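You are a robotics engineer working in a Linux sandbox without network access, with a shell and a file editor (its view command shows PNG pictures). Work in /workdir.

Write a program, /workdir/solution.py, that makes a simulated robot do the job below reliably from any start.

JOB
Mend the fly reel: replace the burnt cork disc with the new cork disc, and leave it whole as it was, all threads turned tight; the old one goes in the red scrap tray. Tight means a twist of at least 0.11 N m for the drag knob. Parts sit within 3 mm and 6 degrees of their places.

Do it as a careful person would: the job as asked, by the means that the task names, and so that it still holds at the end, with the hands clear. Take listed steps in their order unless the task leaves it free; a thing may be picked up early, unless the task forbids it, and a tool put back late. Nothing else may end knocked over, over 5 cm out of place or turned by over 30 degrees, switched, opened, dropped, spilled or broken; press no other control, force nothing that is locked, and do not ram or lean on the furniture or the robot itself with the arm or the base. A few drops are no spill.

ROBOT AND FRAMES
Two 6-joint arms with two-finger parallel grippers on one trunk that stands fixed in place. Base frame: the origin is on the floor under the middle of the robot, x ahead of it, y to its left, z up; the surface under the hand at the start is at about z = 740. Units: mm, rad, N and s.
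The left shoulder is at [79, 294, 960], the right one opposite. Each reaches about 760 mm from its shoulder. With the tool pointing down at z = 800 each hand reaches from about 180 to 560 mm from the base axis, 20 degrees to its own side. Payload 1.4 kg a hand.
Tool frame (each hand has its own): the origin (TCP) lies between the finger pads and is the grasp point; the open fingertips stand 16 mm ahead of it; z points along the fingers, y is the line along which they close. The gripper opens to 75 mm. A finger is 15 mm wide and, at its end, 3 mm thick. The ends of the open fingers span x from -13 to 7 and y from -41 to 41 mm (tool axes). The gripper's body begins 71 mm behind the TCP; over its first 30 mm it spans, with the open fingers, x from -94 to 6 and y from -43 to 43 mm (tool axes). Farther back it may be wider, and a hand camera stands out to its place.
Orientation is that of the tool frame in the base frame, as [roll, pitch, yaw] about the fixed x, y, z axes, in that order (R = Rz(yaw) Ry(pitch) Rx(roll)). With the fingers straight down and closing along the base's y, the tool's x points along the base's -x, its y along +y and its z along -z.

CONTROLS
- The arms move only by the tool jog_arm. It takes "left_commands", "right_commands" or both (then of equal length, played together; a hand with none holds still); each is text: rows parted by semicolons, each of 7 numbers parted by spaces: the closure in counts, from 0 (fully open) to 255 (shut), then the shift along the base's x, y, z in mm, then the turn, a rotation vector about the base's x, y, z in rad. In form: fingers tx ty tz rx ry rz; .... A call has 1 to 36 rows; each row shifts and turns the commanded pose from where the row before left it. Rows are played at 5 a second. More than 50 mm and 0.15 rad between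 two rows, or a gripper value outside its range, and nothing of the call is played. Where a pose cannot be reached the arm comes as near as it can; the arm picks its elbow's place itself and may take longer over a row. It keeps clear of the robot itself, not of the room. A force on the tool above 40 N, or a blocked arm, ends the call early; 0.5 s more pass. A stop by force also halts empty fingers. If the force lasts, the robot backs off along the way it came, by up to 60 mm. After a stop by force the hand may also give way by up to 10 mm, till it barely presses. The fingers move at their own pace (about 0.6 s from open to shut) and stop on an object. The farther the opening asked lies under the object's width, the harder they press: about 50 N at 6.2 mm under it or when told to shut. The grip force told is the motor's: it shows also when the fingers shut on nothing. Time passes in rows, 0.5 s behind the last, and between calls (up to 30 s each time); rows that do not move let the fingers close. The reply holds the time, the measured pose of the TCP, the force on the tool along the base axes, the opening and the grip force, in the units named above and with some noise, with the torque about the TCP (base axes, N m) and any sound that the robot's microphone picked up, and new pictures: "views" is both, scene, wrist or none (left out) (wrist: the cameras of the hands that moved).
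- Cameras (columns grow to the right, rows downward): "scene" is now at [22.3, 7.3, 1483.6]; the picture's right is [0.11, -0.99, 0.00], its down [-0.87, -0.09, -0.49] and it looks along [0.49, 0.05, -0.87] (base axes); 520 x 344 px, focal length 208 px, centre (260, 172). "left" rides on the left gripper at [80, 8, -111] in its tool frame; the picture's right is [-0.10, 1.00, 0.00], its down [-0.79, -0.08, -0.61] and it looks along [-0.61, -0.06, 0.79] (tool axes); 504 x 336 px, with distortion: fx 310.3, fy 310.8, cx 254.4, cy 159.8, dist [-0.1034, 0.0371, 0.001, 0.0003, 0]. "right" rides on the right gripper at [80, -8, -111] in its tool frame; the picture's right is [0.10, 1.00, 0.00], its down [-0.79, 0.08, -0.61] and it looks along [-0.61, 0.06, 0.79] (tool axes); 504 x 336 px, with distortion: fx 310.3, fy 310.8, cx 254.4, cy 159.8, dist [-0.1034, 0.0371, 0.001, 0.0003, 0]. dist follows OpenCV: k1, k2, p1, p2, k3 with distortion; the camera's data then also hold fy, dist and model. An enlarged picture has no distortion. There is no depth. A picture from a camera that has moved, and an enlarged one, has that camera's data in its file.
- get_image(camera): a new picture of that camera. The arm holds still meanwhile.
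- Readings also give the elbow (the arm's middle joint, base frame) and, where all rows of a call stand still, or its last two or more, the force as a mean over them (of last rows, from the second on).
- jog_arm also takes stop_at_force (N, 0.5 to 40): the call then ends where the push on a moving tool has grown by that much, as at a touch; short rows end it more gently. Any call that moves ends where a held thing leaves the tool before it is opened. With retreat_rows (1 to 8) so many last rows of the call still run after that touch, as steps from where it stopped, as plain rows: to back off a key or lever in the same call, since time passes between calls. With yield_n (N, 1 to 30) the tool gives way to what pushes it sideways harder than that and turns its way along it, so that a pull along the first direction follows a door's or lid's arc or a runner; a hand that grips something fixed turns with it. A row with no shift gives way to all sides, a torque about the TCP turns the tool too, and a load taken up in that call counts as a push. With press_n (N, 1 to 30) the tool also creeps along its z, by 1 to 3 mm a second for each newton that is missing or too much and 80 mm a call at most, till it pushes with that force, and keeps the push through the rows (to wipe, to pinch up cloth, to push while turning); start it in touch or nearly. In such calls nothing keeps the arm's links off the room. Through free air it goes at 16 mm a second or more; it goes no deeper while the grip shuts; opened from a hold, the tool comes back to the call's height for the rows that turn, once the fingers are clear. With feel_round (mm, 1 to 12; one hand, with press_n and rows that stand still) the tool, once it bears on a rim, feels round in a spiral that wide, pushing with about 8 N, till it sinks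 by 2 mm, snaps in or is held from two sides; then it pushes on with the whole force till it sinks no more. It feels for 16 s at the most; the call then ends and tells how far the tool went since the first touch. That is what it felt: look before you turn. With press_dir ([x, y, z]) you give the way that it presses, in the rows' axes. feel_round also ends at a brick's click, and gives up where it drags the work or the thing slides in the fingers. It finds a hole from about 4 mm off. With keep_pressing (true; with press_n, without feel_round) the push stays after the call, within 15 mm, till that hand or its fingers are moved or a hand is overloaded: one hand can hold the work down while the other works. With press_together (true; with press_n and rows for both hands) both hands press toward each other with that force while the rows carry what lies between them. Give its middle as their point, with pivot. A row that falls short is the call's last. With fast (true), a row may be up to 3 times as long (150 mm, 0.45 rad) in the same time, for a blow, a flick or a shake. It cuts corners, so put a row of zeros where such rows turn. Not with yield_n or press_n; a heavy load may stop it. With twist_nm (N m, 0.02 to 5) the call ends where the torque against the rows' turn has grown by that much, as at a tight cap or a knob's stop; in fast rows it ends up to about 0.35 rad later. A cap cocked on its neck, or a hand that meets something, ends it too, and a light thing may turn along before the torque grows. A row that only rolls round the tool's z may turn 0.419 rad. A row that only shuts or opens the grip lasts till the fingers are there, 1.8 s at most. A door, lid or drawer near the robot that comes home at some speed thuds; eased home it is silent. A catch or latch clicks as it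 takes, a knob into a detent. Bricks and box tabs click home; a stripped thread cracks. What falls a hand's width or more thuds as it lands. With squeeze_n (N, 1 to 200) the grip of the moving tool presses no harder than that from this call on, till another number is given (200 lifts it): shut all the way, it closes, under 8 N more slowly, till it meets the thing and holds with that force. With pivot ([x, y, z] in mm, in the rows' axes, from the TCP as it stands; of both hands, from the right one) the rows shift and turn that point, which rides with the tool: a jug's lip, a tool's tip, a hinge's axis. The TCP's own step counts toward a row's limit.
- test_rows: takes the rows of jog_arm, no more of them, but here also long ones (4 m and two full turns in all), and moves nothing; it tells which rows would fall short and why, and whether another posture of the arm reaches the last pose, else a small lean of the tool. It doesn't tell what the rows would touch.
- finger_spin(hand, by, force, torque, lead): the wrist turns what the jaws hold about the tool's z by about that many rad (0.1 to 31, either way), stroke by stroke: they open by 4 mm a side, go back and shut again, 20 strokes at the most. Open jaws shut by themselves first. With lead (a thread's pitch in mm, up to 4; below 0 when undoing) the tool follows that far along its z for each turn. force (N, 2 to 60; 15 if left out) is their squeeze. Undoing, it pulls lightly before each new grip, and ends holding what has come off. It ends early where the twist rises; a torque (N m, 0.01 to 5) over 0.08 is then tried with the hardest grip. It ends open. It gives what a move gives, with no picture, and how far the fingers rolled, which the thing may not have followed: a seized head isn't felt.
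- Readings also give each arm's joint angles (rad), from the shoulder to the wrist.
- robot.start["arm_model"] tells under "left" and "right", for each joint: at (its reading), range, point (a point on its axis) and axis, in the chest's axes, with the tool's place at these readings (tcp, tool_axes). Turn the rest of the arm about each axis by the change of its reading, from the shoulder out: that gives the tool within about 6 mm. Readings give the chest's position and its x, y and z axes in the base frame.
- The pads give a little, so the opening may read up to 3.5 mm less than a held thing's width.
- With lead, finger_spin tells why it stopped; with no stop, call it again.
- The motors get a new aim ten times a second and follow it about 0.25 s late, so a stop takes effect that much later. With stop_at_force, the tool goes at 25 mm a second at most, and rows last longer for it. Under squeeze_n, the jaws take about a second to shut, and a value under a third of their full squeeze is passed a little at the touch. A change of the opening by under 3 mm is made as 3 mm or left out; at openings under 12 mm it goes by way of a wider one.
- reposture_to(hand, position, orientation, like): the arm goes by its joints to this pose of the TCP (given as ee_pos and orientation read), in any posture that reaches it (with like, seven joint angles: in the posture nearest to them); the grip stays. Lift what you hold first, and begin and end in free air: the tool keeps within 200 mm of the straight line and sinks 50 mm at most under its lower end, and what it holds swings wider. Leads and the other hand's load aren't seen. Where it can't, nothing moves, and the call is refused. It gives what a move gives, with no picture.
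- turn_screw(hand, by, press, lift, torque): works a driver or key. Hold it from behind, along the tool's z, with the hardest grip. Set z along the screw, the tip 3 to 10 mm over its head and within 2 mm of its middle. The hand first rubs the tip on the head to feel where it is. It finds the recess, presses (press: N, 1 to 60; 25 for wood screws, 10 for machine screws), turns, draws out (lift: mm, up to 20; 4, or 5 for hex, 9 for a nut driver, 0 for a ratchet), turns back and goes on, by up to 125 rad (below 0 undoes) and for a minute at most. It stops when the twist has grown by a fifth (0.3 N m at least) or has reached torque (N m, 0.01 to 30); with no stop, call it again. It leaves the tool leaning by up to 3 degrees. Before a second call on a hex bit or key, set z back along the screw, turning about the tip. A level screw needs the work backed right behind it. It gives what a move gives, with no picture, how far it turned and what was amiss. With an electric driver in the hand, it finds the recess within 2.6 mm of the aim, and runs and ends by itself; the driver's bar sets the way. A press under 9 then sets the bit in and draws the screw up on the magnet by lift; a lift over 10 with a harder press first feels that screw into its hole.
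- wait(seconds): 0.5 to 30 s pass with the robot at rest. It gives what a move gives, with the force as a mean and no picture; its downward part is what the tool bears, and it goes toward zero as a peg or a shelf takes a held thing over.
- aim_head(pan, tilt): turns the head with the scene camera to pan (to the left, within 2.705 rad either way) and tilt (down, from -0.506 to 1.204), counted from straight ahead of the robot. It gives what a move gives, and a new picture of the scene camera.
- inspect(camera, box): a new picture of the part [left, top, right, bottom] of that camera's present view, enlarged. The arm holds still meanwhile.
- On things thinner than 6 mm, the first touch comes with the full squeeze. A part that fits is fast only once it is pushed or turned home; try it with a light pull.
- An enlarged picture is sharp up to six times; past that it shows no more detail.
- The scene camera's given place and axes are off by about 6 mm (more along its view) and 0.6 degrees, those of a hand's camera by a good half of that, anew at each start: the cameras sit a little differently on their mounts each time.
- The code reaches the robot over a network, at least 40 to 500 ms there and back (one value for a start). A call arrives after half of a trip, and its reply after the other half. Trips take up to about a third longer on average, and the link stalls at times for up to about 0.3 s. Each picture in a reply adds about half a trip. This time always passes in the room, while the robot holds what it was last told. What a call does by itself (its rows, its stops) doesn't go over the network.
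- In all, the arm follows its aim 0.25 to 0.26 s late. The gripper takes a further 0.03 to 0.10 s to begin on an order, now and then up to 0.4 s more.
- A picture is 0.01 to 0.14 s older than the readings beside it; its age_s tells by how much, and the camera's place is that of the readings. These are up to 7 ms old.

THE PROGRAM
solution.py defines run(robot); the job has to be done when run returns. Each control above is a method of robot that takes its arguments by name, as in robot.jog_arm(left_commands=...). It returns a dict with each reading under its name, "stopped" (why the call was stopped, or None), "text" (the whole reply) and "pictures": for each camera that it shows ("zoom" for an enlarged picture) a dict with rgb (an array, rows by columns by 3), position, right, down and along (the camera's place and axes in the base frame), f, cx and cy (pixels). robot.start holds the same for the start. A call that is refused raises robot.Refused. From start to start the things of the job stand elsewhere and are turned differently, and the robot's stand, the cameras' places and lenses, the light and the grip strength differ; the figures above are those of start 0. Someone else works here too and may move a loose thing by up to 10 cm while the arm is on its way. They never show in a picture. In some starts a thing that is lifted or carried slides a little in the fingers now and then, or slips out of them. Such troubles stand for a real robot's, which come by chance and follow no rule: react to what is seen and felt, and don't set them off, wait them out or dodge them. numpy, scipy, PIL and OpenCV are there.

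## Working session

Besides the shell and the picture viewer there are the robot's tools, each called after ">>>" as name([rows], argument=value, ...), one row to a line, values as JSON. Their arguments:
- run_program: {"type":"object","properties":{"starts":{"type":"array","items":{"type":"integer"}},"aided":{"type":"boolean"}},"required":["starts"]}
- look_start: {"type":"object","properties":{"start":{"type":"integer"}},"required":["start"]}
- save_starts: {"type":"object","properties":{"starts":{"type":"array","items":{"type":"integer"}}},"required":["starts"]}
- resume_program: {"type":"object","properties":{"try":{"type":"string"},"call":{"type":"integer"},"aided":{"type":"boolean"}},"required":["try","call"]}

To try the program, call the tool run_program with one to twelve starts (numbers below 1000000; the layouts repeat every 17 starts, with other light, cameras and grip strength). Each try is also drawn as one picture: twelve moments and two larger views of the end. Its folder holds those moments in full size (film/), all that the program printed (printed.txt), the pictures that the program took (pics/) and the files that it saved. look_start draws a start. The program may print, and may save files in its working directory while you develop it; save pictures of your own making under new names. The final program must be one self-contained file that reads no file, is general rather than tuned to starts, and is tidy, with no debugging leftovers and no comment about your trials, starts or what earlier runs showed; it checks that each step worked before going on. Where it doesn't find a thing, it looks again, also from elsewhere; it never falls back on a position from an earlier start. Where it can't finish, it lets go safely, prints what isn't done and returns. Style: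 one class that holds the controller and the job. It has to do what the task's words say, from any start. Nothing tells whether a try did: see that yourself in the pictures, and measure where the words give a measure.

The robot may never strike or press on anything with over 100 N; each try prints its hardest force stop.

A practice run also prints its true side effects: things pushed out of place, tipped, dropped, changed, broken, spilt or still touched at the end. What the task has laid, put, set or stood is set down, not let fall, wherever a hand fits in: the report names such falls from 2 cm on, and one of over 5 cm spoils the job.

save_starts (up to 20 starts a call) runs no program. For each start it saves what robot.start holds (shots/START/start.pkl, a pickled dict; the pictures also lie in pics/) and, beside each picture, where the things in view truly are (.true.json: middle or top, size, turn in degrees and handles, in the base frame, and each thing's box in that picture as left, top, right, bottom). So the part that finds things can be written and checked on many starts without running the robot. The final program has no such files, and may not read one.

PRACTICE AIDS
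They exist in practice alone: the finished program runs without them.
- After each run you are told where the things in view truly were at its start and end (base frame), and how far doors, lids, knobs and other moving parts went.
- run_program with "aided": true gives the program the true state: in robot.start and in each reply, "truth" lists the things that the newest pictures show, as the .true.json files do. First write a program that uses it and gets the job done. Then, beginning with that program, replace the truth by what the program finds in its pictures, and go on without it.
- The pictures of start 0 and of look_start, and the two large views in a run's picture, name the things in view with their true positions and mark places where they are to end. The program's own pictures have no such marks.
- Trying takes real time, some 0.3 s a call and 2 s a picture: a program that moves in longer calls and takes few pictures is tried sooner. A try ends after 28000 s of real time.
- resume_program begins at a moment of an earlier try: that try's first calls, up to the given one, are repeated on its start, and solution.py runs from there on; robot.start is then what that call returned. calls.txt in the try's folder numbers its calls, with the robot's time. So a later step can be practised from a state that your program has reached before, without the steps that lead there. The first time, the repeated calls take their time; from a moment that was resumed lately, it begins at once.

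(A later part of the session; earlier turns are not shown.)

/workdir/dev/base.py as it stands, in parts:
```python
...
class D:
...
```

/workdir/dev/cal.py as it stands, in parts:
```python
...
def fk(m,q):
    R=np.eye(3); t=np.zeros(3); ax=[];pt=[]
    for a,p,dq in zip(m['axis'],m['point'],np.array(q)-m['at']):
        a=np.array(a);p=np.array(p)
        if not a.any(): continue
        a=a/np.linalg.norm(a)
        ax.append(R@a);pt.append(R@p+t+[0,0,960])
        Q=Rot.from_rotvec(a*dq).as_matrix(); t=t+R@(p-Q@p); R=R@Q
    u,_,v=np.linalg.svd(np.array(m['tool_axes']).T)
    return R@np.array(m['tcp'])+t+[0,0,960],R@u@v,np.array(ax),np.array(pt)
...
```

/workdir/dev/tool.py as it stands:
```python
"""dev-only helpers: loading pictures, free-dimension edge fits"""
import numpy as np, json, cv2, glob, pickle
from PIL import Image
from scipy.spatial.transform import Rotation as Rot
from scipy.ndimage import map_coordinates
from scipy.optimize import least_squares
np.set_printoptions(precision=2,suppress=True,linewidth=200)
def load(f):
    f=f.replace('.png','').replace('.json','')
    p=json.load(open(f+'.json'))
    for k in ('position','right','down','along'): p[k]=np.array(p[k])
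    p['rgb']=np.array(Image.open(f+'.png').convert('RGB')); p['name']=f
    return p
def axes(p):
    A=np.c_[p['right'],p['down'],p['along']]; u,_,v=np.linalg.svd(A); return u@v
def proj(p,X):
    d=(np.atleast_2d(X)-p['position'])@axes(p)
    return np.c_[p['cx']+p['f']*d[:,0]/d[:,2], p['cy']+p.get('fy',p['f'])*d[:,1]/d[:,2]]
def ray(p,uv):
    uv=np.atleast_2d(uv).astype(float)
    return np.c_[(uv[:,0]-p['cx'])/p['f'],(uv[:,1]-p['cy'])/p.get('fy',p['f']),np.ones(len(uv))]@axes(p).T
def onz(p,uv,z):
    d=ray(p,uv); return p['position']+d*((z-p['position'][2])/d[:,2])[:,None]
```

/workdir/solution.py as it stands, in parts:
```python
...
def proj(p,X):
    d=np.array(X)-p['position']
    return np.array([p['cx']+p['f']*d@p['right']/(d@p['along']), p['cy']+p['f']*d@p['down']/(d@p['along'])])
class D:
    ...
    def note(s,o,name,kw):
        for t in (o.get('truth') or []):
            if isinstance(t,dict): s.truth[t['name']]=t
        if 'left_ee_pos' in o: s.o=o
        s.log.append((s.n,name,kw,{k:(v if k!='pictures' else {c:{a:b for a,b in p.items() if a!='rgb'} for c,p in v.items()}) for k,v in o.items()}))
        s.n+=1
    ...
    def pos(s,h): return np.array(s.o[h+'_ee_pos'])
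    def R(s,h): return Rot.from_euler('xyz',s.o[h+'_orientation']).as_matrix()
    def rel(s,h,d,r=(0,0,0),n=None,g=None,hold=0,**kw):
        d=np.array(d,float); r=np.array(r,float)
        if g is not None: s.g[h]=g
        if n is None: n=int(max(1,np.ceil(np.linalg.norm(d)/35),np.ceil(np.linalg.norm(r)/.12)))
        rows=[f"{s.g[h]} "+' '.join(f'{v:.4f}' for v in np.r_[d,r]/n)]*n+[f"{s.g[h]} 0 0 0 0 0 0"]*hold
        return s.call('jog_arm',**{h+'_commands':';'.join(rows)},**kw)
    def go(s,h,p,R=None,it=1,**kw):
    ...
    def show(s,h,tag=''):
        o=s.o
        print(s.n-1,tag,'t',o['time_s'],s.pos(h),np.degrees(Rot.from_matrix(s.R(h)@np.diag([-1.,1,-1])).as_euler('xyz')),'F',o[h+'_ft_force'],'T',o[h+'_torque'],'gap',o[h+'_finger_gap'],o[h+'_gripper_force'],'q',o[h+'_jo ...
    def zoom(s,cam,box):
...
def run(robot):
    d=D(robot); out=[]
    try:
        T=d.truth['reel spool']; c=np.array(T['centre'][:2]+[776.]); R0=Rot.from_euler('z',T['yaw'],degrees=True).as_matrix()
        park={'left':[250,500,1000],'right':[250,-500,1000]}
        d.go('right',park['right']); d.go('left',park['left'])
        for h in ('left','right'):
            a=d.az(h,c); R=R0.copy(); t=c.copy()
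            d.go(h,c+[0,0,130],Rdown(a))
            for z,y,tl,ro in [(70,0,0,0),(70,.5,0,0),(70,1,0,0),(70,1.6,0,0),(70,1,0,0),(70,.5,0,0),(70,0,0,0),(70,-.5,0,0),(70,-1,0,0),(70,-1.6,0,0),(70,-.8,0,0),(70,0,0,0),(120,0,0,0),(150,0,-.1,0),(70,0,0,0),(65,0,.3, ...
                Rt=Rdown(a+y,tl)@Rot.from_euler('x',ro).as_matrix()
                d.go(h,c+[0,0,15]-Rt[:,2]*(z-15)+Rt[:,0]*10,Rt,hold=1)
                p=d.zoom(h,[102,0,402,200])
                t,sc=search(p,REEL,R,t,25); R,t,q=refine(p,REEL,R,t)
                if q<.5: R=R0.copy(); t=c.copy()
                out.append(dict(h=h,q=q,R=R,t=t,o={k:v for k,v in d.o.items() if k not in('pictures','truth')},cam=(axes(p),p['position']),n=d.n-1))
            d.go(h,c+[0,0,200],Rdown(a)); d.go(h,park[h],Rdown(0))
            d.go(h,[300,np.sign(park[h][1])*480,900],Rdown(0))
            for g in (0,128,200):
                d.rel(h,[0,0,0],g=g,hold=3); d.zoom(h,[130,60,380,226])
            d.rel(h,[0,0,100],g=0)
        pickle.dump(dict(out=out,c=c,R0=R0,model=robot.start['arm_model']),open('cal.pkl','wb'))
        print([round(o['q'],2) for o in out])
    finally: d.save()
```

```bash
cd /workdir/dev
cat > core.py <<'E'
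import cv2
import numpy as np
from scipy.spatial.transform import Rotation

TABLE = 740.0
UP = np.array([0.0, 0.0, 1.0])
TIP = 16.0
FINGER = np.array([[-6.4, 0, 14.7], [4.7, 0, 15.9], [6.2, 2.6, 16.0], [6.4, 7.5, -11.8], [6.7, 15.85, -32.4]])
FINGER_BACK = np.array([[7.0, 36, -65], [-60, 0, -62], [-15, 0, 0]])

def turn(vector):
    return cv2.Rodrigues(np.asarray(vector, float))[0]

def turn_of(matrix):
    return Rotation.from_matrix(matrix).as_rotvec()

def pose(rotation=np.eye(3), place=(0, 0, 0)):
    result = np.eye(4)
    result[:3, :3], result[:3, 3] = rotation, place
    return result

def shifted(frame, by):
    return pose(frame[:3, :3], frame[:3, 3] + by)

def carry(frame, points):
    return points @ frame[:3, :3].T + frame[:3, 3]

def squared(columns):
    u, _, v = np.linalg.svd(columns)
    return u @ v

def yaw_of(frame):
    return np.arctan2(frame[1, 0] - frame[0, 1], frame[0, 0] + frame[1, 1])

def wrap(angle):
    return (angle + np.pi) % (2 * np.pi) - np.pi

inv = np.linalg.inv
norm = np.linalg.norm

class Core:
    def __init__(self, robot):
        self.robot = robot
        self.now = robot.start
        self.hands = ('left', 'right')
        chest = pose(squared(np.array(self.now['chest axes']).T), self.now['chest position'])
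        self.arm, self.mount, self.given_mount = {}, {}, {}
        for hand in self.hands:
            model = robot.start['arm_model'][hand]
            real = [i for i, axis in enumerate(model['axis']) if any(axis)]
            axes = np.array(model['axis'])[real] @ chest[:3, :3].T
            self.arm[hand] = dict(
                real=real, at=np.array(model['at'])[real], range=np.array(model['range'])[real],
                points=carry(chest, np.array(model['point'])[real]), axes=axes / norm(axes, axis=1)[:, None],
                tool=chest @ pose(squared(np.array(model['tool_axes']).T), model['tcp']))
            self.given_mount[hand] = inv(self.read_pose(hand)) @ self.given_camera(self.now['pictures'][hand])
            self.mount[hand] = self.given_mount[hand]
        self.offsets = {hand: np.zeros(6) for hand in self.hands}
        self.sightings = {hand: [] for hand in self.hands}
        self.closure = {hand: 0 for hand in self.hands}

    def call(self, name, **arguments):
        reply = getattr(self.robot, name)(**arguments)
        if 'left_ee_pos' in reply:
            self.now = reply
        return reply

    # ---- kinematics
    def chain(self, hand, angles):
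        arm = self.arm[hand]
        frame, axes, points = np.eye(4), [], []
        for axis, point, angle in zip(arm['axes'], arm['points'], angles - arm['at']):
            axes.append(frame[:3, :3] @ axis)
            points.append(carry(frame, point))
            rotation = turn(axis * angle)
            frame = frame @ pose(rotation, point - rotation @ point)
        return frame @ arm['tool'], np.array(axes), np.array(points)

    def solve(self, hand, tool, angles):
        for _ in range(40):
            frame, axes, points = self.chain(hand, angles)
            miss = np.r_[tool[:3, 3] - frame[:3, 3], 200 * turn_of(tool[:3, :3] @ frame[:3, :3].T)]
            if norm(miss) < 0.01:
                return angles
            jacobian = np.c_[np.cross(axes, frame[:3, 3] - points), 200 * axes]
            step = np.linalg.solve(jacobian @ jacobian.T + 4 * np.eye(6), jacobian @ miss)
            angles = angles + step * min(1, 0.4 / abs(step).max())
        return None

    def read_pose(self, hand):
        return pose(Rotation.from_euler('xyz', self.now[hand + '_orientation']).as_matrix(), self.now[hand + '_ee_pos'])

    def read_angles(self, hand, tool=None):
        rough = np.array(self.now[hand + '_joint angles'])[self.arm[hand]['real']]
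        fine = self.solve(hand, self.read_pose(hand) if tool is None else tool, rough)
        return rough if fine is None else fine

    def tool(self, hand):
        return self.chain(hand, self.read_angles(hand) + self.offsets[hand])[0]

    def bearing(self, hand, place):
        x, y = place[:2] - self.arm[hand]['points'][0][:2]
        return np.arctan2(y, x)

    def posture(self, hand, tool, margin=0.06):
        """Motor angles for a true pose, or None out of reach."""
        arm = self.arm[hand]
        out = self.bearing(hand, tool[:3, 3])
        swing = wrap(out - self.bearing(hand, arm['tool'][:3, 3])) * arm['axes'][0][2]
        roll = wrap(np.arctan2(-tool[0, 1], tool[1, 1]) - out) * np.sign(arm['axes'][5][2])
        angles = self.solve(hand, tool, np.array([arm['at'][0] + swing, 0.6, 1.4, 1.0, 1.57, roll]))
        if angles is None:
            return None
        angles = angles - self.offsets[hand]
        low, high = arm['range'].T
        low = np.maximum(low, [-9, -9, 0.42, -9, -9, -9])
        return angles if np.all(angles > low + margin) and np.all(angles < high - margin) else None

    @staticmethod
    def downward(place, yaw, lean=0.0):
        return pose(turn(UP * yaw) @ turn([0, -lean, 0]) @ np.diag([-1.0, 1, -1]), place)

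    # ---- moving
    def rows(self, hand, tool, step=30.0):
        """Rows that take the tool straight from where it is to a true pose."""
        first, last = self.read_angles(hand), self.posture(hand, tool, 0.0)
        if last is None:
            raise RuntimeError(f'the {hand} hand does not reach {tool[:3, 3].round()}')
        here, offsets = self.tool(hand), self.offsets[hand]
        count = int(max(1, np.ceil(norm(tool[:3, 3] - here[:3, 3]) / step),
                        np.ceil(norm(turn_of(tool[:3, :3] @ here[:3, :3].T)) / 0.11), np.ceil(abs(last - first)[5] / 0.13)))
        rows, before = [], self.read_pose(hand)
        for share in np.arange(1, count + 1) / count:
            angles = first + (last - first) * share + offsets
            wanted = pose(self.chain(hand, angles)[0][:3, :3], here[:3, 3] + (tool[:3, 3] - here[:3, 3]) * share)
            straight = self.solve(hand, wanted, angles)
            after = self.chain(hand, (angles if straight is None else straight) - offsets)[0]
            rows.append(np.r_[after[:3, 3] - before[:3, 3], turn_of(after[:3, :3] @ before[:3, :3].T)])
            before = after
        return rows

    def play(self, hand, rows, **options):
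        for first in range(0, len(rows), 36):
            text = ';'.join(f'{self.closure[hand]} ' + ' '.join(f'{v:.5f}' for v in row) for row in rows[first:first + 36])
            reply = self.call('jog_arm', **{hand + '_commands': text}, **options)
            if reply['stopped']:
                break
        return reply

    def move(self, hand, tool, step=30.0, **options):
        return self.play(hand, self.rows(hand, tool, step), **options)

    def settle(self, hand, tool, within=0.6, tries=5):
        for _ in range(tries):
            here = self.tool(hand)
            miss = tool[:3, 3] - here[:3, 3]
            if norm(miss * [1, 1, 0.6]) < within and norm(turn_of(tool[:3, :3] @ here[:3, :3].T)) < 0.012 * within:
                break
            self.move(hand, tool)

    def fingers(self, hand, gap, **options):
        self.closure[hand] = int(np.clip(round(255 * (1 - gap / 75.2)), 0, 255))
        return self.play(hand, [np.zeros(6)] * 2, **options)

    # ---- pictures
    @staticmethod
    def given_camera(picture):
        return pose(squared(np.c_[picture['right'], picture['down'], picture['along']]), picture['position'])

    def view(self, picture, hand=None):
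        smooth = cv2.GaussianBlur(np.sqrt(picture['rgb'].astype(np.float32) * 255), (0, 0), 0.8)
        view = dict(rgb=picture['rgb'], f=picture['f'], centre=np.array([picture['cx'], picture['cy']]),
                    camera=self.given_camera(picture), hand=hand, free=np.ones(smooth.shape[:2], np.uint8),
                    slopes=(cv2.Sobel(smooth, -1, 1, 0) / 8, cv2.Sobel(smooth, -1, 0, 1) / 8))
        if hand:
            view['angles'] = self.read_angles(hand, view['camera'] @ inv(self.given_mount[hand]))
            view['tool'] = self.chain(hand, view['angles'] + self.offsets[hand])[0]
            view['camera'] = view['tool'] @ self.mount[hand]
            for side in (-1, 1):
                corners = (np.r_[FINGER, FINGER_BACK] + [0, self.now[hand + '_finger_gap'] / 2, 0]) * [1, side, 1]
                cv2.fillPoly(view['free'], [self.project(view, carry(view['tool'], corners)).round().astype(np.int32)], 0)
            view['free'] = cv2.erode(view['free'], np.ones((7, 7), np.uint8))
        return view

    @staticmethod
    def project(view, points):
        local = carry(inv(view['camera']), np.atleast_2d(points))
        return view['centre'] + view['f'] * local[:, :2] / local[:, 2:]

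    def enlarge(self, camera, place, radius):
        """An enlarged picture that shows a ball of this radius round a place."""
        whole = self.robot.start['pictures'][camera]
        frame = self.head if camera == 'scene' else self.tool(camera) @ self.mount[camera]
        local = carry(inv(frame), place)
        size = np.array(whole['rgb'].shape[1::-1], float)
        half = size / 2 * np.clip(2 * whole['f'] * radius / local[2] / size[1], 1 / 6, 1)
        slope = local[:2] / local[2]
        slope = slope * (1 + whole.get('dist', [0])[0] * min(slope @ slope, 1))
        middle = np.clip([whole['cx'], whole['cy']] + whole['f'] * slope, half, size - half)
        box = [int(v) for v in np.r_[middle - half, middle + half].round()]
        picture = self.call('inspect', camera=camera, box=box)['pictures']['zoom']
        return self.view(picture, None if camera == 'scene' else camera)

    # ---- fitting shapes
    @staticmethod
    def hidden(points, eye, solids):
        result, sight = np.zeros(len(points), bool), eye - points
        for x, y, radius, low, high in solids:
            offset = points[:, :2] - [x, y]
            a, b = (sight[:, :2] ** 2).sum(1) + 1e-9, (offset * sight[:, :2]).sum(1)
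            square = b * b - a * ((offset ** 2).sum(1) - (radius - 0.25) ** 2)
            root = np.sqrt(np.maximum(square, 0))
            levels = (np.array([[low + 0.25], [high - 0.25]]) - points[:, 2]) / sight[:, 2]
            enter = np.maximum(np.maximum((-b - root) / a, levels.min(0)), 0)
            result |= (square > 0) & (np.minimum((root - b) / a, levels.max(0)) > enter)
        return result

    def outline(self, view, shape, frame):
        eye = carry(inv(frame), view['camera'][:3, 3])
        density = view['f'] / norm(eye) / 5
        points, tangents = [], []
        for x, y, radius, z in shape.get('rings', ()):
            count = int(np.clip(2 * np.pi * radius * density, 10, 200))
            angle = np.arange(count) * 2 * np.pi / count
            points.append([x, y, z] + radius * np.c_[np.cos(angle), np.sin(angle), 0 * angle])
            tangents.append(np.c_[-np.sin(angle), np.cos(angle), 0 * angle])
        lines = [np.array(line, float) for line in shape.get('lines', ())]
        for radius, low, high in shape.get('flanks', ()):
            for side in (-1, 1):
                angle = np.arctan2(eye[1], eye[0]) + side * np.arccos(min(1, radius / norm(eye[:2])))
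                lines.append(np.array([[radius * np.cos(angle), radius * np.sin(angle), z] for z in (low, high)]))
        for line in lines:
            for a, b in zip(line[:-1], line[1:]):
                count = int(max(2, norm(b - a) * density))
                points.append(a + np.outer((np.arange(count) + 0.5) / count, b - a))
                tangents.append(np.tile((b - a) / norm(b - a), (count, 1)))
        points, tangents = np.vstack(points), np.vstack(tangents)
        seen = ~self.hidden(points, eye, shape.get('solids', ()))
        world = carry(frame, points[seen])
        pixels = self.project(view, world)
        along = self.project(view, carry(frame, points[seen] + 0.1 * tangents[seen])) - pixels
        return world, pixels, along[:, ::-1] * [-1, 1] / norm(along, axis=1)[:, None]

    def refine(self, view, shape, frame, spread=(10, 10, 10, 0.05, 0.05, 0.1), reaches=(8, 6, 4, 3, 2, 2)):
        height, width = view['free'].shape
        moved, prior = np.zeros(6), np.diag(1 / np.array(spread) ** 2)
        for reach in reaches:
            world, pixels, normals = self.outline(view, shape, frame)
            total = len(world)
            keep = np.all((pixels > 3) & (pixels < [width - 4, height - 4]), axis=1)
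            keep[keep] = view['free'][pixels[keep, 1].astype(int), pixels[keep, 0].astype(int)] > 0
            world, pixels, normals = world[keep], pixels[keep], normals[keep]
            if len(world) < 0.25 * total:
                return frame, 0.0
            steps = np.arange(-reach, reach + 0.01, 0.25)
            spots = (pixels[:, None] + steps[:, None] * normals[:, None] - 0.5).astype(np.float32)
            gx, gy = (cv2.remap(slope, spots[..., 0], spots[..., 1], cv2.INTER_CUBIC, borderMode=cv2.BORDER_REPLICATE)
                      for slope in view['slopes'])
            nx, ny = normals.T[:, :, None, None]
            across, along = norm(gx * nx + gy * ny, axis=2), norm(gx * ny - gy * nx, axis=2)
            peak = (across >= np.roll(across, 1, 1)) & (across > np.roll(across, -1, 1)) & (across > np.maximum(2 * along, 2.5))
            peak[:, [0, -1]] = False
            merit = peak * np.minimum(across, 15) * np.exp(-0.5 * (steps / (0.6 * reach)) ** 2)
            miss, found = steps[merit.argmax(1)], merit.max(1) > 0
            local = carry(inv(view['camera']), world)
            pull = np.c_[normals, -(normals * local[:, :2]).sum(1) / local[:, 2]] * view['f'] / local[:, 2:]
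            pull = pull @ view['camera'][:3, :3].T
            jacobian, step = np.c_[pull, np.cross(world - frame[:3, 3], pull)], np.zeros(6)
            for _ in range(6):
                weight = found / (1 + ((miss - jacobian @ step) * 4 / reach) ** 2)
                step = np.linalg.solve(jacobian.T @ (jacobian * weight[:, None]) + prior, jacobian.T @ (weight * miss) - prior @ moved)
            moved += step
            frame = pose(turn(step[3:]) @ frame[:3, :3], frame[:3, 3] + step[:3])
        return frame, float(np.mean(found & (abs(miss - jacobian @ step) < 1.2)))

    def search(self, view, shape, frame, radius, scales=(0.96, 1.0, 1.04)):
        gx, gy = view['slopes']
        height, width = view['free'].shape
        eye, camera = view['camera'][:3, 3], view['camera'][:3, :3]
        reach = int(radius * view['f'] / norm(frame[:3, 3] - eye)) + 1
        layers = []
        for angle in np.arange(12) * np.pi / 12:
            c, s = np.float32(np.cos(angle)), np.float32(np.sin(angle))
            layer = np.clip((norm(gx * c + gy * s, axis=2) - 2 * norm(gy * c - gx * s, axis=2)) / 6, 0, 1) * view['free']
            layers.append(np.pad(cv2.GaussianBlur(cv2.dilate(layer, np.ones((3, 3))), (0, 0), 1.5), 2 * reach))
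        best, result = -1, frame
        for scale in scales:
            trial = pose(frame[:3, :3], eye + (frame[:3, 3] - eye) * scale)
            _, pixels, normals = self.outline(view, shape, trial)
            votes = np.zeros((2 * reach + 1,) * 2, np.float32)
            for (u, v), layer in zip(pixels.astype(int), np.round(np.arctan2(normals[:, 1], normals[:, 0]) * 12 / np.pi).astype(int) % 12):
                if -reach <= u < width + reach and -reach <= v < height + reach:
                    votes += layers[layer][v + reach:v + 3 * reach + 1, u + reach:u + 3 * reach + 1]
            if votes.max() / len(pixels) > best:
                best = votes.max() / len(pixels)
                v, u = np.unravel_index(votes.argmax(), votes.shape)
                depth = (trial[:3, 3] - eye) @ camera[:, 2]
                result = shifted(trial, camera[:, :2] @ [u - reach, v - reach] * depth / view['f'])
        return result

    # ---- calibration
    def find_mount(self, hand):
        view = self.enlarge(hand, self.tool(hand)[:3, 3], 52)
        view['free'][:] = 1
        shape = dict(lines=[(FINGER + [0, self.now[hand + '_finger_gap'] / 2, 0]) * [1, side, 1] for side in (-1, 1)])
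        guess = self.search(view, shape, view['tool'], 14, (0.94, 0.97, 1.0, 1.03, 1.06))
        seen, quality = self.refine(view, shape, guess, (4, 4, 4, 0.003, 0.003, 0.003))
        self.mount[hand] = inv(seen) @ view['camera']
        return quality

    def learn(self, view, frame, height, mark=None, lean_sd=0.003, yaw=False):
        hand = view['hand']
        self.sightings[hand].append((view['angles'], inv(view['tool']) @ frame, height, mark, lean_sd, yaw))
        sightings = self.sightings[hand]
        marks = list({s[3] for s in sightings})
        for _ in range(3):
            rows, misses, first = [], [], {}
            for age, (angles, seen, level, mark, lean, keyed) in enumerate(reversed(sightings)):
                tool, axes, points = self.chain(hand, angles + self.offsets[hand])
                thing = tool @ seen
                block = np.zeros((6, 6 + 3 * len(marks)))
                block[:, :6] = np.c_[np.cross(axes, thing[:3, 3] - points), axes].T
                block[[0, 1, 5], 6 + 3 * marks.index(mark) + np.arange(3)] = -1
                base = first.setdefault(mark, thing)
                miss = np.r_[base[:2, 3] - thing[:2, 3], level - thing[2, 3], np.cross(thing[:3, 2], UP)[:2], wrap(yaw_of(base) - yaw_of(thing))]
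                weight = np.array([1 / 0.7, 1 / 0.7, 1 / 0.6, 1 / lean, 1 / lean, keyed / 0.004])
                weight[[0, 1, 5]] *= mark is not None
                rows.append(block * weight[:, None]); misses.append(miss * weight)
            spread = np.r_[0.02, 0.02, 0.02, 0.045, 0.04, 0.045, [100] * 3 * len(marks)]
            rows.append(np.diag(1 / spread)); misses.append(-np.r_[self.offsets[hand], [0] * 3 * len(marks)] / spread)
            self.offsets[hand] = self.offsets[hand] + np.linalg.lstsq(np.vstack(rows), np.concatenate(misses), rcond=None)[0][:6]
        return self.chain(hand, view['angles'] + self.offsets[hand])[0] @ sightings[-1][1]
E
cat > devkit.py <<'E'
import pickle
np.set_printoptions(precision=2,suppress=True,linewidth=200)
class Dev(Core):
    def __init__(s,robot):
        s.log=[]; s.truth={}; s.out=open('out.txt','w'); s.note(robot.start,'start',{}); super().__init__(robot)
    def note(s,o,name,kw):
        for t in (o.get('truth') or []): s.truth[t['name']]=t
        s.log.append((len(s.log),name,kw,{k:(v if k!='pictures' else {c:{a:b for a,b in p.items() if a!='rgb'} for c,p in v.items()}) for k,v in o.items()}))
    def call(s,name,**kw):
        o=super().call(name,**kw); s.note(o,name,kw)
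        if o['stopped']: s.p('  STOP',name,o['stopped'])
        return o
    def p(s,*a): print(len(s.log)-1,*a,file=s.out,flush=True)
    def show(s,h,tag=''):
        o=s.now; T=s.tool(h)
        s.p(tag,'t',o['time_s'],T[:3,3],np.degrees(Rotation.from_matrix(T[:3,:3]@np.diag([-1.,1,-1])).as_euler('xyz')),'F',o[h+'_ft_force'],'T',o[h+'_torque'],'gap',o[h+'_finger_gap'],o[h+'_gripper_force'])
    def extra(s,o): 
        L=o['text'].split('\n'); s.p('   ',[l for l in L if not l.startswith(('left','right','time','chest','head'))])
    def tr(s,*names): s.p('   truth',[(n,s.truth[n]['centre'],s.truth[n]['yaw'],s.truth[n]['tilt']) for n in s.truth if any(k in n for k in names)])
    def save(s): pickle.dump(s.log,open('log.pkl','wb'))
SPOOL=dict(rings=[(0,0,46,0),(0,0,17,11.7),(-35.6,0,4.6,3.2)]+[(35*np.cos(a),35*np.sin(a),5.5,0) for a in np.radians(18+36*np.arange(10))],
  solids=[(0,0,46,-3,0),(0,0,46,-27,-24.4),(0,0,42,-27,0),(0,0,17,0,11.7),(35,0,6,0,17),(-35.6,0,4.6,0,3.2)])
REEL=dict(rings=SPOOL['rings']+[(0,0,9.1,30.5),(0,0,52,-32.8)],solids=SPOOL['solids']+[(0,0,14,15,30)])
def prepare(d,h):
    T=d.truth['reel spool']; F=pose(turn(UP*np.radians(T['yaw'])),T['centre'][:2]+[776.])
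    o='right' if h=='left' else 'left'
    d.move(o,d.downward(np.array([250,500*(1 if o=='left' else -1),1000.]),0))
    a=d.bearing(h,F[:3,3])
    d.move(h,d.downward(F[:3,3]+[0,0,120],a))
    d.p('mount',d.find_mount(h),(d.mount[h]-d.given_mount[h])[:3,3])
    for z,y,l in ((90,0,0),(65,1.2,0),(65,-1.2,0),(65,0,.3),(60,0,0)):
        d.move(h,d.downward(F[:3,3]+[0,0,z],a+y,l))
        v=d.enlarge(h,F[:3,3],62); G,q=d.refine(v,REEL,d.search(v,REEL,F,25))
        F=d.learn(v,G,776,'reel',yaw=True); d.p(q,G[:3,3],F[:3,3],np.degrees(d.offsets[h]))
    return F,a
def look(d,h,F,shape=REEL,r=62,sr=10,tag='look'):
    v=d.enlarge(h,F[:3,3],r); G,q=d.refine(v,shape,d.search(v,shape,F,sr))
    d.p(tag,round(q,2),G[:3,3],np.degrees(G[:2,2]),round(np.degrees(yaw_of(G)),1),'in tool',(inv(v['tool'])@G)[:3,3]); return G
E
cat > e4.py <<'E'
def run(robot):
    d=Dev(robot); h='left'
    try:
        F,a=prepare(d,h)
        d.fingers(h,42)
        a0=a-1.3
        d.move(h,d.downward(F[:3,3]+[0,0,55],a0)); F=look(d,h,F)
        d.settle(h,d.downward(F[:3,3]+[0,0,48],a0)); d.settle(h,d.downward(F[:3,3]+[0,0,31.5],a0)); d.show(h)
        F=look(d,h,F)
        for k in range(5):
            d.fingers(h,0,squeeze_n=40); d.show(h,'grip')
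            o=d.play(h,[np.zeros(6)]*4,press_n=10,keep_pressing=True); d.show(h,'press'); d.extra(o)
            T=d.tool(h)
            rows=[]
            o=d.move(h,pose(turn(UP*2.6)@T[:3,:3],T[:3,3]),press_n=10); d.show(h,'turned'); d.extra(o)
            d.fingers(h,42); d.show(h,'open')
            F=look(d,h,F); d.tr('reel f','knob','spool')
            kz=d.truth['drag knob']['centre'][2]-797
            d.settle(h,d.downward(F[:3,3]+[0,0,33+kz],a0)); d.show(h,'back')
            F=look(d,h,F); d.settle(h,d.downward(F[:3,3]+[0,0,31.5+kz],a0))
    finally: d.save()
E
cat core.py devkit.py e4.py > ../solution.py
```

```text
(no output)
```

>>> run_program(starts=[0], aided=true)

```text
start 0: the program ran to its end; ended at 143 s after 97 calls; force stops 1, the hardest at 40 N; side effects: none; picture: runs/006_start0/film.png
truly, at the start (base frame, mm): reel frame middle [383.0, 2.0, 769.0], turned -111.0 degrees; new cork disc middle [434.0, 373.0, 760.0], turned -114.0 degrees; reel spool middle [378.0, 4.0, 771.0], turned -111.0 degrees; drag knob middle [378.0, 4.0, 797.0], turned -111.0 degrees; red scrap tray top [499.0, -157.0, 744.0], turned 96.0 degrees; reel service board middle [474.0, 309.0, 750.0], turned -114.0 degrees; scrap tray middle [499.0, -157.0, 751.0], turned -84.0 degrees; leaflet middle [713.0, 116.0, 873.0], turned -90.0 degrees
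truly, at the end (base frame, mm): reel frame middle [382.0, 2.0, 769.0], turned -110.0 degrees; new cork disc middle [434.0, 373.0, 760.0], turned -114.0 degrees; reel spool middle [376.0, 4.0, 771.0], turned 95.0 degrees; drag knob middle [376.0, 4.0, 799.0], turned -79.0 degrees; red scrap tray top [499.0, -157.0, 744.0], turned 96.0 degrees; scrap tray middle [499.0, -157.0, 751.0], turned -84.0 degrees; reel service board middle [474.0, 309.0, 750.0], turned -114.0 degrees; leaflet middle [713.0, 116.0, 873.0], turned -90.0 degrees
```

```bash
cd /workdir; cat $(ls -d runs/* | tail -1)/out.txt | cut -c1-260
```

```text
3 mount 0.9868421052631579 [-0.82  1.98 -0.51]
5 0.8904494382022472 [378.76  16.51 777.25] [394.02   1.73 776.02] [-0.   -0.01 -0.31 -3.35 -0.09  0.  ]
7 0.9046511627906977 [391.75   2.51 775.5 ] [392.94   1.65 775.68] [-0.    0.02 -0.44 -3.24  0.08  1.97]
9 0.8747099767981439 [392.82   0.46 776.9 ] [392.39   0.08 776.54] [ 0.   -0.15 -0.07 -3.58 -0.05  2.13]
11 0.8434504792332268 [393.96   1.03 775.56] [393.21   1.2  775.58] [-0.   -0.24  0.06 -3.59 -0.04  2.51]
13 0.8878281622911695 [392.58   1.38 776.68] [392.72   1.4  776.52] [-0.   -0.2   0.02 -3.58  0.01  2.63]
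16 look 0.82 [392.17   0.86 777.53] [0.24 0.15] -111.7 in tool [-2.81 -0.44 50.95]
23  t 31.5 [391.85   2.5  807.42] [  -0.34   -0.17 -117.24] F [6.0, -7.1, -1.8] T [0.04, 0.02, 0.0] gap 41.9 0.1
24 look 0.79 [393.21   1.28 777.55] [0.17 0.17] -111.4 in tool [-0.47  2.23 29.78]
25 grip t 33.2 [391.12   1.58 807.24] [  -0.22   -0.11 -117.47] F [-0.9, 0.7, 0.1] T [-0.04, -0.03, 0.0] gap 26.8 38.2
26 press t 34.6 [392.04   1.78 807.05] [   0.29   -0.2  -117.36] F [5.4, -6.8, 3.8] T [0.11, 0.26, -0.04] gap 26.8 39.0
26     []
27 turned t 40.0 [390.18   1.13 804.32] [-1.15  0.73 30.82] F [-1.3, 3.4, 13.3] T [-0.03, -0.11, -0.02] gap 26.6 38.9
27     []
28 open t 41.3 [393.39  -3.   803.76] [-2.5   0.41 31.07] F [-0.3, 1.5, 12.0] T [0.2, 0.01, -0.03] gap 41.8 0.1
29 look 0.83 [390.29   0.96 774.89] [-0.29 -0.08] -110.3 in tool [ 0.25  6.21 28.93]
29    truth [('reel frame', [382.0, 3.0, 769.0], -110.0, 0), ('reel spool', [377.0, 5.0, 771.0], -110.0, 2), ('drag knob', [377.0, 5.0, 797.0], 40.0, 0)]
34 back t 50.4 [390.79  -7.96 794.23] [   0.59   -2.33 -117.78] F [5.4, -5.3, -1.9] T [0.0, 0.05, -0.06] gap 41.8 0.1
35 look 0.62 [391.65  -0.07 776.6 ] [-0.48  0.05] -113.0 in tool [ 7.77 -2.98 16.76]
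39 grip t 54.7 [391.49  -0.76 808.32] [   0.11   -0.2  -117.47] F [-1.6, 1.3, 0.3] T [0.1, 0.01, 0.05] gap 26.6 37.0
40 press t 56.2 [391.59  -0.86 807.73] [   0.17   -0.2  -117.42] F [1.7, -3.0, 6.4] T [0.05, 0.24, 0.01] gap 26.6 36.4
40     []
41 turned t 61.6 [392.97   0.75 807.32] [-0.4  -0.21 30.76] F [2.4, 0.1, 11.3] T [0.2, 0.04, -0.03] gap 26.5 35.9
41     []
42 open t 62.8 [395.11  -1.24 803.25] [-1.44 -0.32 31.17] F [0.1, 1.2, 11.1] T [0.15, -0.01, -0.04] gap 41.6 0.2
43 look 0.51 [390.77  -0.2  775.56] [-0.32 -0.15] -112.4 in tool [ 3.16  3.91 27.77]
43    truth [('reel frame', [383.0, 2.0, 769.0], -110.0, 0), ('reel spool', [378.0, 4.0, 771.0], 122.0, 3), ('drag knob', [378.0, 4.0, 798.0], -170.0, 0)]
44   STOP jog_arm stopped in row 5 (left hand): the force on the tool passed its limit at 40 N (the readings are from after the stop); the commanded pose is now the measured one
46 back t 70.5 [390.36  -0.16 808.88] [   0.01   -0.02 -117.63] F [-1.7, 1.3, -1.8] T [-0.06, -0.03, 0.02] gap 41.6 0.1
47 look 0.59 [390.74  -1.39 774.5 ] [ 0.07 -0.34] -113.1 in tool [ 0.21  1.23 33.74]
53 grip t 76.5 [391.15  -1.48 806.53] [  -0.11    0.08 -117.34] F [1.8, -1.3, 1.2] T [-0.1, -0.07, -0.01] gap 26.6 36.9
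54 press t 78.0 [391.24  -1.29 806.15] [   0.01    0.19 -117.33] F [3.3, -4.1, 5.9] T [-0.08, 0.06, 0.0] gap 26.6 37.1
54     ['stops so far: 1, the hardest at 40 N']
55 turned t 83.4 [393.12   1.12 803.65] [-1.41  0.16 30.86] F [1.4, 1.5, 13.1] T [0.16, -0.06, -0.05] gap 26.5 35.6
55     ['stops so far: 1, the hardest at 40 N']
56 open t 84.6 [396.52  -3.47 803.82] [-2.67  0.24 31.08] F [1.7, 0.0, 12.6] T [0.24, 0.02, -0.06] gap 41.6 0.2
57 look 0.44 [390.49  -0.32 776.19] [-0.35 -0.32] -114.1 in tool [ 3.12  7.2  27.43]
57    truth [('reel frame', [383.0, 2.0, 769.0], -110.0, 0), ('reel spool', [378.0, 3.0, 771.0], 129.0, 4), ('drag knob', [378.0, 4.0, 798.0], -15.0, 0)]
62 back t 94.1 [390.24   0.23 810.67] [   0.12    0.06 -117.17] F [2.7, -2.4, 1.2] T [0.02, 0.03, 0.03] gap 41.4 0.0
63 look 0.53 [391.73   0.58 773.74] [-0.05  0.45] -112.6 in tool [ 0.    0.99 36.7 ]
69 grip t 100.1 [392.1    0.87 805.25] [  -0.1     0.11 -117.46] F [-0.5, 0.9, -0.2] T [0.0, -0.05, -0.01] gap 26.6 38.0
70 press t 101.5 [392.18   0.96 804.66] [   0.08    0.32 -117.44] F [3.0, -3.1, 5.8] T [-0.07, 0.24, -0.03] gap 26.6 37.5
70     ['stops so far: 1, the hardest at 40 N']
71 turned t 107.0 [391.37   0.49 803.28] [-0.88  0.43 30.67] F [1.3, 0.4, 14.4] T [0.23, -0.11, -0.04] gap 26.5 36.9
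71     ['stops so far: 1, the hardest at 40 N']
72 open t 108.2 [393.77  -4.44 803.46] [-2.1   0.4  31.07] F [0.2, 0.8, 11.9] T [0.21, -0.03, 0.0] gap 41.6 0.8
73 look 0.66 [392.15   0.51 774.69] [-1.17  2.54] -114.5 in tool [-1.53  5.86 28.7 ]
73    truth [('reel frame', [383.0, 2.0, 769.0], -110.0, 0), ('reel spool', [378.0, 3.0, 772.0], -114.0, 4), ('drag knob', [378.0, 4.0, 799.0], 134.0, 0)]
78 back t 117.2 [393.19  -0.54 811.09] [   0.52   -0.05 -117.35] F [1.1, -1.8, 0.7] T [0.02, -0.01, 0.03] gap 41.6 0.0
79 look 0.52 [390.39   0.31 774.52] [-0.51  1.76] -114.6 in tool [-0.76 -3.14 36.52]
85 grip t 123.4 [390.27  -0.07 805.99] [   0.06   -0.08 -117.52] F [0.9, -0.4, 0.6] T [-0.03, 0.02, 0.02] gap 26.5 36.8
86 press t 124.8 [390.17   0.22 805.56] [   0.4    -0.16 -117.41] F [1.4, -2.3, 6.4] T [-0.06, 0.11, -0.02] gap 26.5 37.2
86     ['stops so far: 1, the hardest at 40 N']
87 turned t 130.3 [391.07   0.94 803.18] [-1.07 -0.09 30.47] F [-3.8, 3.3, 13.8] T [0.18, -0.15, -0.07] gap 26.5 37.2
87     ['stops so far: 1, the hardest at 40 N']
88 open t 131.5 [394.28  -3.62 803.89] [-2.61  0.22 30.68] F [-0.8, 0.8, 12.9] T [0.15, 0.01, -0.04] gap 41.6 0.2
89 look 0.74 [389.63   0.89 774.06] [-1.87  1.91] -116.7 in tool [ 1.41  7.65 29.5 ]
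89    truth [('reel frame', [382.0, 3.0, 769.0], -110.0, 0), ('reel spool', [376.0, 4.0, 771.0], 136.0, 3), ('drag knob', [376.0, 5.0, 799.0], -75.0, 0)]
94 back t 140.5 [389.68   0.34 808.63] [  -0.23   -0.19 -117.36] F [-0.1, 0.3, -0.3] T [-0.01, 0.02, 0.0] gap 41.4 0.1
95 look 0.68 [390.04   0.95 774.28] [-0.14  0.41] -120.9 in tool [ 0.68  0.34 34.13]
```

```bash
cd /workdir/dev
cat > cal2.py <<'E'
from cal import *
for s in (0,2,3,9,11):
    C=pickle.load(open(f'/workdir/runs/005_start{s}/cal.pkl','rb'))
    for h in ('left','right'):
        O=[o for o in C['out'] if o['h']==h]; m=C['model'][h]; D=[]
        for o in O:
            q=np.array(o['o'][h+'_joint angles']); p,R,ax,pt=fk(m,q); A,cp=o['cam']
            D.append(dict(q=q,p=p,R=R,ax=ax,pt=pt,A=A,cp=cp,Ro=A.T@o['R'],to=A.T@(o['t']-cp)))
        def res(x,mode):
            r=[]
            for d in D:
                dq=x[:6].copy()
                R=np.eye(3);t=np.zeros(3)
                for a,p,e in zip(d['ax'],d['pt'],dq):
                    Q=Rot.from_rotvec(a*e).as_matrix(); t=t+R@(p-Q@p); R=R@Q
                A=R@d['A']@Rot.from_rotvec(x[6:9]).as_matrix(); cp=R@(d['cp']+d['R']@x[9:12])+t
                r.append(np.r_[A@d['to']+cp-C['c']-x[12:15],3*np.degrees(Rot.from_matrix(A@d['Ro']@(C['R0']@Rot.from_euler('z',x[15]).as_matrix()).T).as_rotvec())])
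            return np.r_[np.ravel(r),.7*x/np.r_[[.05]*6,[.005]*3,[3]*3,[mode]*3,.005]]
        for mode in (.01,30):
            r=least_squares(res,np.zeros(16),args=(mode,)); x=r.x; F=r.fun[:-16].reshape(-1,6)
            print(s,h[0],'dq',np.degrees(x[:6]),'mt',x[9:12],'base',x[12:15],'rms',F.std(0)/[1,1,1,3,3,3])
E
python3 cal2.py
```

```text
0 l dq [ 0.91 -2.59  3.85 -4.48 -0.13  2.99] mt [0.47 1.45 1.53] base [ 0. -0.  0.] rms [1.55 1.32 1.72 0.2  0.19 0.17]
0 l dq [-0.66  0.19  0.12 -3.95 -0.14  2.26] mt [-0.93  1.15 -0.95] base [17.78  0.13 -2.73] rms [0.65 0.58 0.46 0.14 0.11 0.16]
0 r dq [ 0.13 -0.83  1.48 -1.66 -0.63  1.31] mt [ 7.6   0.05 -2.01] base [0. 0. 0.] rms [0.91 0.85 0.73 0.15 0.16 0.17]
0 r dq [-0.18  0.14 -0.16 -1.21 -0.63  1.18] mt [ 6.73  0.06 -3.95] base [5.5  1.87 1.31] rms [0.63 0.56 0.5  0.13 0.14 0.17]
2 l dq [-0.91 -0.04  0.59  0.11 -0.89  2.11] mt [-0.74 -1.13 -4.16] base [-0.  0. -0.] rms [0.58 0.53 0.39 0.18 0.17 0.24]
2 l dq [-1.12 -0.17  1.   -0.14 -0.88  2.02] mt [-0.64 -1.13 -3.81] base [ 0.19  1.77 -1.14] rms [0.58 0.47 0.4  0.17 0.18 0.24]
2 r dq [-0.29  1.4  -1.27  1.34  1.78 -1.06] mt [-3.89  1.06 -1.82] base [-0. -0.  0.] rms [0.95 0.9  1.   0.16 0.18 0.2 ]
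2 r dq [ 0.34 -0.39  0.93  1.1   1.75 -0.82] mt [-3.49  1.06 -1.09] base [-8.57 -3.46  2.99] rms [0.54 0.43 0.42 0.17 0.16 0.2 ]
3 l dq [ 1.45 -1.25  2.28 -3.04  2.44  0.84] mt [ 4.39 -0.16 -3.82] base [ 0. -0. -0.] rms [0.72 0.55 0.69 0.22 0.18 0.18]
3 l dq [ 0.37 -0.49  1.34 -2.95  2.45  0.39] mt [ 4.28 -0.22 -3.85] base [ 8.08  2.44 -1.42] rms [0.61 0.56 0.51 0.2  0.18 0.19]
3 r dq [ 1.56 -1.79  2.77 -3.97  0.06 -2.64] mt [ 4.12 -0.74 -1.9 ] base [0. 0. 0.] rms [1.17 0.74 1.07 0.22 0.17 0.15]
3 r dq [-0.65 -0.14  0.38 -3.4   0.08 -3.58] mt [ 3.76 -0.67 -2.48] base [17.22 -4.42 -0.94] rms [0.65 0.62 0.52 0.15 0.16 0.14]
9 l dq [-0.66  0.43 -0.02  0.52  0.68  1.12] mt [ 3.11 -1.48 -2.33] base [-0.  0.  0.] rms [0.67 0.74 0.69 0.22 0.25 0.16]
9 l dq [-0.83 -0.53  1.21  0.31  0.69  1.05] mt [ 3.19 -1.45 -2.26] base [-2.03  4.14  1.4 ] rms [0.62 0.51 0.52 0.2  0.26 0.17]
9 r dq [-1.31  2.07 -2.    2.56  0.29 -4.27] mt [ 1.63 -1.87 -6.16] base [-0. -0.  0.] rms [1.28 1.19 1.63 0.2  0.16 0.17]
9 r dq [ 0.13 -0.25  1.    2.08  0.22 -3.74] mt [ 2.06 -1.86 -5.38] base [-14.81  -1.77   3.16] rms [0.51 0.87 1.06 0.21 0.12 0.16]
11 l dq [-1.14  2.04 -1.91  2.95  1.57  2.84] mt [ 5.65 -1.64 -2.52] base [-0.  0. -0.] rms [1.36 1.41 1.3  0.21 0.26 0.19]
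11 l dq [ 0.54 -0.39  1.43  2.36  1.51  3.47] mt [ 6.55 -1.42 -0.35] base [-17.03   0.56   1.96] rms [0.67 0.59 0.48 0.18 0.2  0.19]
11 r dq [ 1.07 -0.33  0.93 -1.54  2.28  0.33] mt [ 4.02  1.27 -5.58] base [ 0. -0. -0.] rms [0.63 0.63 0.68 0.18 0.21 0.18]
11 r dq [-0.38 -0.32  1.11 -1.74  2.31 -0.23] mt [ 4.13  1.33 -5.14] base [ 7.2  -7.5  -1.21] rms [0.65 0.61 0.69 0.13 0.2  0.19]
```

```bash
cd /workdir/dev
python3 - <<'E'
s=open('core.py').read()
a=s.index("    def learn(")
s=s[:a]+'''    def learn(self, view, frame, height, mark=None, lean_sd=0.003, keyed=False):
        hand = view['hand']
        sightings = self.sightings[hand]
        sightings.append((view['angles'], inv(view['tool']) @ frame, height, mark, lean_sd, keyed))
        marks = list({sighting[3] for sighting in sightings})
        size = 9 + 3 * len(marks)
        for _ in range(3):
            rows, misses, first = [], [], {}
            for angles, seen, level, mark, lean, keyed in sightings:
                tool, axes, points = self.true_chain(hand, angles)
                thing = tool @ seen
                block = np.zeros((6, size))
                block[:, :6] = np.c_[np.cross(axes, thing[:3, 3] - points), axes].T
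                block[:3, 6:9] = np.eye(3)
                block[[0, 1, 5], 9 + 3 * marks.index(mark) + np.arange(3)] = -1
                base = first.setdefault(mark, thing)
                miss = np.r_[base[:2, 3] - thing[:2, 3], level - thing[2, 3], np.cross(thing[:3, 2], UP)[:2],
                             wrap(yaw_of(base) - yaw_of(thing))]
                weight = np.array([1 / 0.7, 1 / 0.7, 1 / 0.6, 1 / lean, 1 / lean, keyed / 0.004])
                weight[[0, 1, 5]] *= mark is not None
                rows.append(block * weight[:, None])
                misses.append(miss * weight)
            tool, axes, points = self.true_chain(hand, sightings[0][0])
            rows.append(np.c_[np.cross(axes, tool[:3, 3] - points).T, np.eye(3), np.zeros((3, size - 9))] / 7)
            misses.append((self.chain(hand, sightings[0][0])[0] - tool)[:3, 3] / 7)
            spread = np.r_[0.008, 0.007, 0.01, 0.045, 0.04, 0.045, 20, 20, 5, [100] * (size - 9)]
            rows.append(np.diag(1 / spread))
            misses.append(np.r_[[0, -0.003, 0.014, 0, 0, 0] - self.offsets[hand], -self.shift[hand], np.zeros(size - 9)] / spread)
            step = np.linalg.lstsq(np.vstack(rows), np.concatenate(misses), rcond=None)[0]
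            self.offsets[hand], self.shift[hand] = self.offsets[hand] + step[:6], self.shift[hand] + step[6:9]
        return self.true_chain(hand, view['angles'])[0] @ sightings[-1][1]
'''
s=s.replace("        self.sightings = {","        self.shift = {hand: np.zeros(3) for hand in self.hands}\n        self.sightings = {")
s=s.replace('''    def tool(self, hand):
        return self.chain(hand, self.read_angles(hand) + self.offsets[hand])[0]
''','''    def true_chain(self, hand, angles):
        tool, axes, points = self.chain(hand, angles + self.offsets[hand])
        return shifted(tool, self.shift[hand]), axes, points + self.shift[hand]

    def true_solve(self, hand, tool, angles):
        found = self.solve(hand, shifted(tool, -self.shift[hand]), angles + self.offsets[hand])
        return None if found is None else found - self.offsets[hand]

    def tool(self, hand):
        return self.true_chain(hand, self.read_angles(hand))[0]
''')
s=s.replace("angles = self.solve(hand, tool, np.array([arm['at']","angles = self.true_solve(hand, tool, np.array([arm['at']").replace("        angles = angles - self.offsets[hand]\n        low","        low")
s=s.replace("here, offsets = self.tool(hand), self.offsets[hand]","here = self.tool(hand)").replace("(last - first) * share + offsets","(last - first) * share").replace("pose(self.chain(hand, angles)[0][:3, :3]","pose(self.true_chain(hand, angles)[0][:3, :3]").replace("straight = self.solve(","straight = self.true_solve(").replace("self.chain(hand, (angles if straight is None else straight) - offsets)[0]","self.chain(hand, angles if straight is None else straight)[0]")
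s=s.replace("self.chain(hand, view['angles'] + self.offsets[hand])[0]","self.true_chain(hand, view['angles'])[0]")
open('core.py','w').write(s)
s=open('devkit.py').read().replace("yaw=True","keyed=True").replace("np.degrees(d.offsets[h]))","np.degrees(d.offsets[h]),d.shift[h])")
open('devkit.py','w').write(s)
E
cat > e5.py <<'E'
def run(robot):
    d=Dev(robot); h='left'
    try:
        F,a=prepare(d,h)
        d.fingers(h,38)
        a0=a-1.7
        d.move(h,d.downward(F[:3,3]+[0,0,55],a0)); F=look(d,h,F)
        d.settle(h,d.downward(F[:3,3]+[0,0,48],a0)); d.settle(h,d.downward(F[:3,3]+[0,0,32],a0)); d.show(h)
        F=look(d,h,F)
        d.fingers(h,0,squeeze_n=200); d.show(h,'grip')
        q0=d.read_angles(h); P0=d.read_pose(h); C=P0.copy()
        def rep():
            q=d.read_angles(h); qc=d.solve(h,C,q); fr,ax,pt=d.chain(h,q); J=np.c_[np.cross(ax,fr[:3,3]-pt)/1000,ax]
            tau=J@np.r_[d.now[h+'_mean force'],d.now[h+'_torque']]
            d.p('cmd',C[:3,3]-P0[:3,3],'pos',fr[:3,3]-P0[:3,3],'F',d.now[h+'_mean force'],'dq',(q-qc)*1000,'tau',tau)
        for v in [[0,0,-3]]*4+[[3,0,0],[-6,0,0],[3,3,0],[0,-6,0],[0,3,0]]+[[0,0,3]]*4:
            C=shifted(C,v); d.play(h,[np.r_[v,0,0,0]]+[np.zeros(6)]*3); rep()
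        F=look(d,h,F)
        for k in range(9):
            T=d.tool(h); dz=7 if k==0 else 4
            d.play(h,[np.r_[0,0,-dz,0,0,0]]); d.show(h,'press')
            P=d.read_pose(h)
            rows=d.rows(h,shifted(pose(turn(UP*3.4)@d.tool(h)[:3,:3],d.tool(h)[:3,3]),[0,0,.5]))
            d.play(h,rows); d.show(h,'turned')
            d.play(h,[np.r_[0,0,dz,0,0,0]]); d.show(h,'unpress')
            d.fingers(h,38); d.show(h,'open')
            F=look(d,h,F); d.tr('reel f','knob','spool')
            kz=d.truth['drag knob']['centre'][2]-797
            d.settle(h,d.downward(F[:3,3]+[0,0,32+kz],a0)); d.show(h,'back')
            d.fingers(h,0)
    finally: d.save()
E
cat core.py devkit.py e5.py > ../solution.py
```

```text
(no output)
```

>>> run_program(starts=[0], aided=true)

```text
start 0: the program ran to its end; ended at 225 s after 129 calls; force stops 0; side effects: reel knob is still touched; picture: runs/007_start0/film.png
truly, at the start (base frame, mm): reel frame middle [383.0, 2.0, 769.0], turned -111.0 degrees; new cork disc middle [434.0, 373.0, 760.0], turned -114.0 degrees; reel spool middle [378.0, 4.0, 771.0], turned -111.0 degrees; drag knob middle [378.0, 4.0, 797.0], turned -111.0 degrees; red scrap tray top [499.0, -157.0, 744.0], turned 96.0 degrees; reel service board middle [474.0, 309.0, 750.0], turned -114.0 degrees; scrap tray middle [499.0, -157.0, 751.0], turned -84.0 degrees; leaflet middle [713.0, 116.0, 873.0], turned -90.0 degrees
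truly, at the end (base frame, mm): reel frame middle [376.0, -15.0, 769.0], turned -41.0 degrees; new cork disc middle [434.0, 373.0, 760.0], turned -114.0 degrees; reel spool middle [372.0, -19.0, 771.0], turned -42.0 degrees; drag knob middle [372.0, -19.0, 802.0], turned -166.0 degrees; red scrap tray top [499.0, -157.0, 744.0], turned 96.0 degrees; scrap tray middle [499.0, -157.0, 751.0], turned -84.0 degrees; reel service board middle [474.0, 309.0, 750.0], turned -114.0 degrees; leaflet middle [713.0, 116.0, 873.0], turned -90.0 degrees
```

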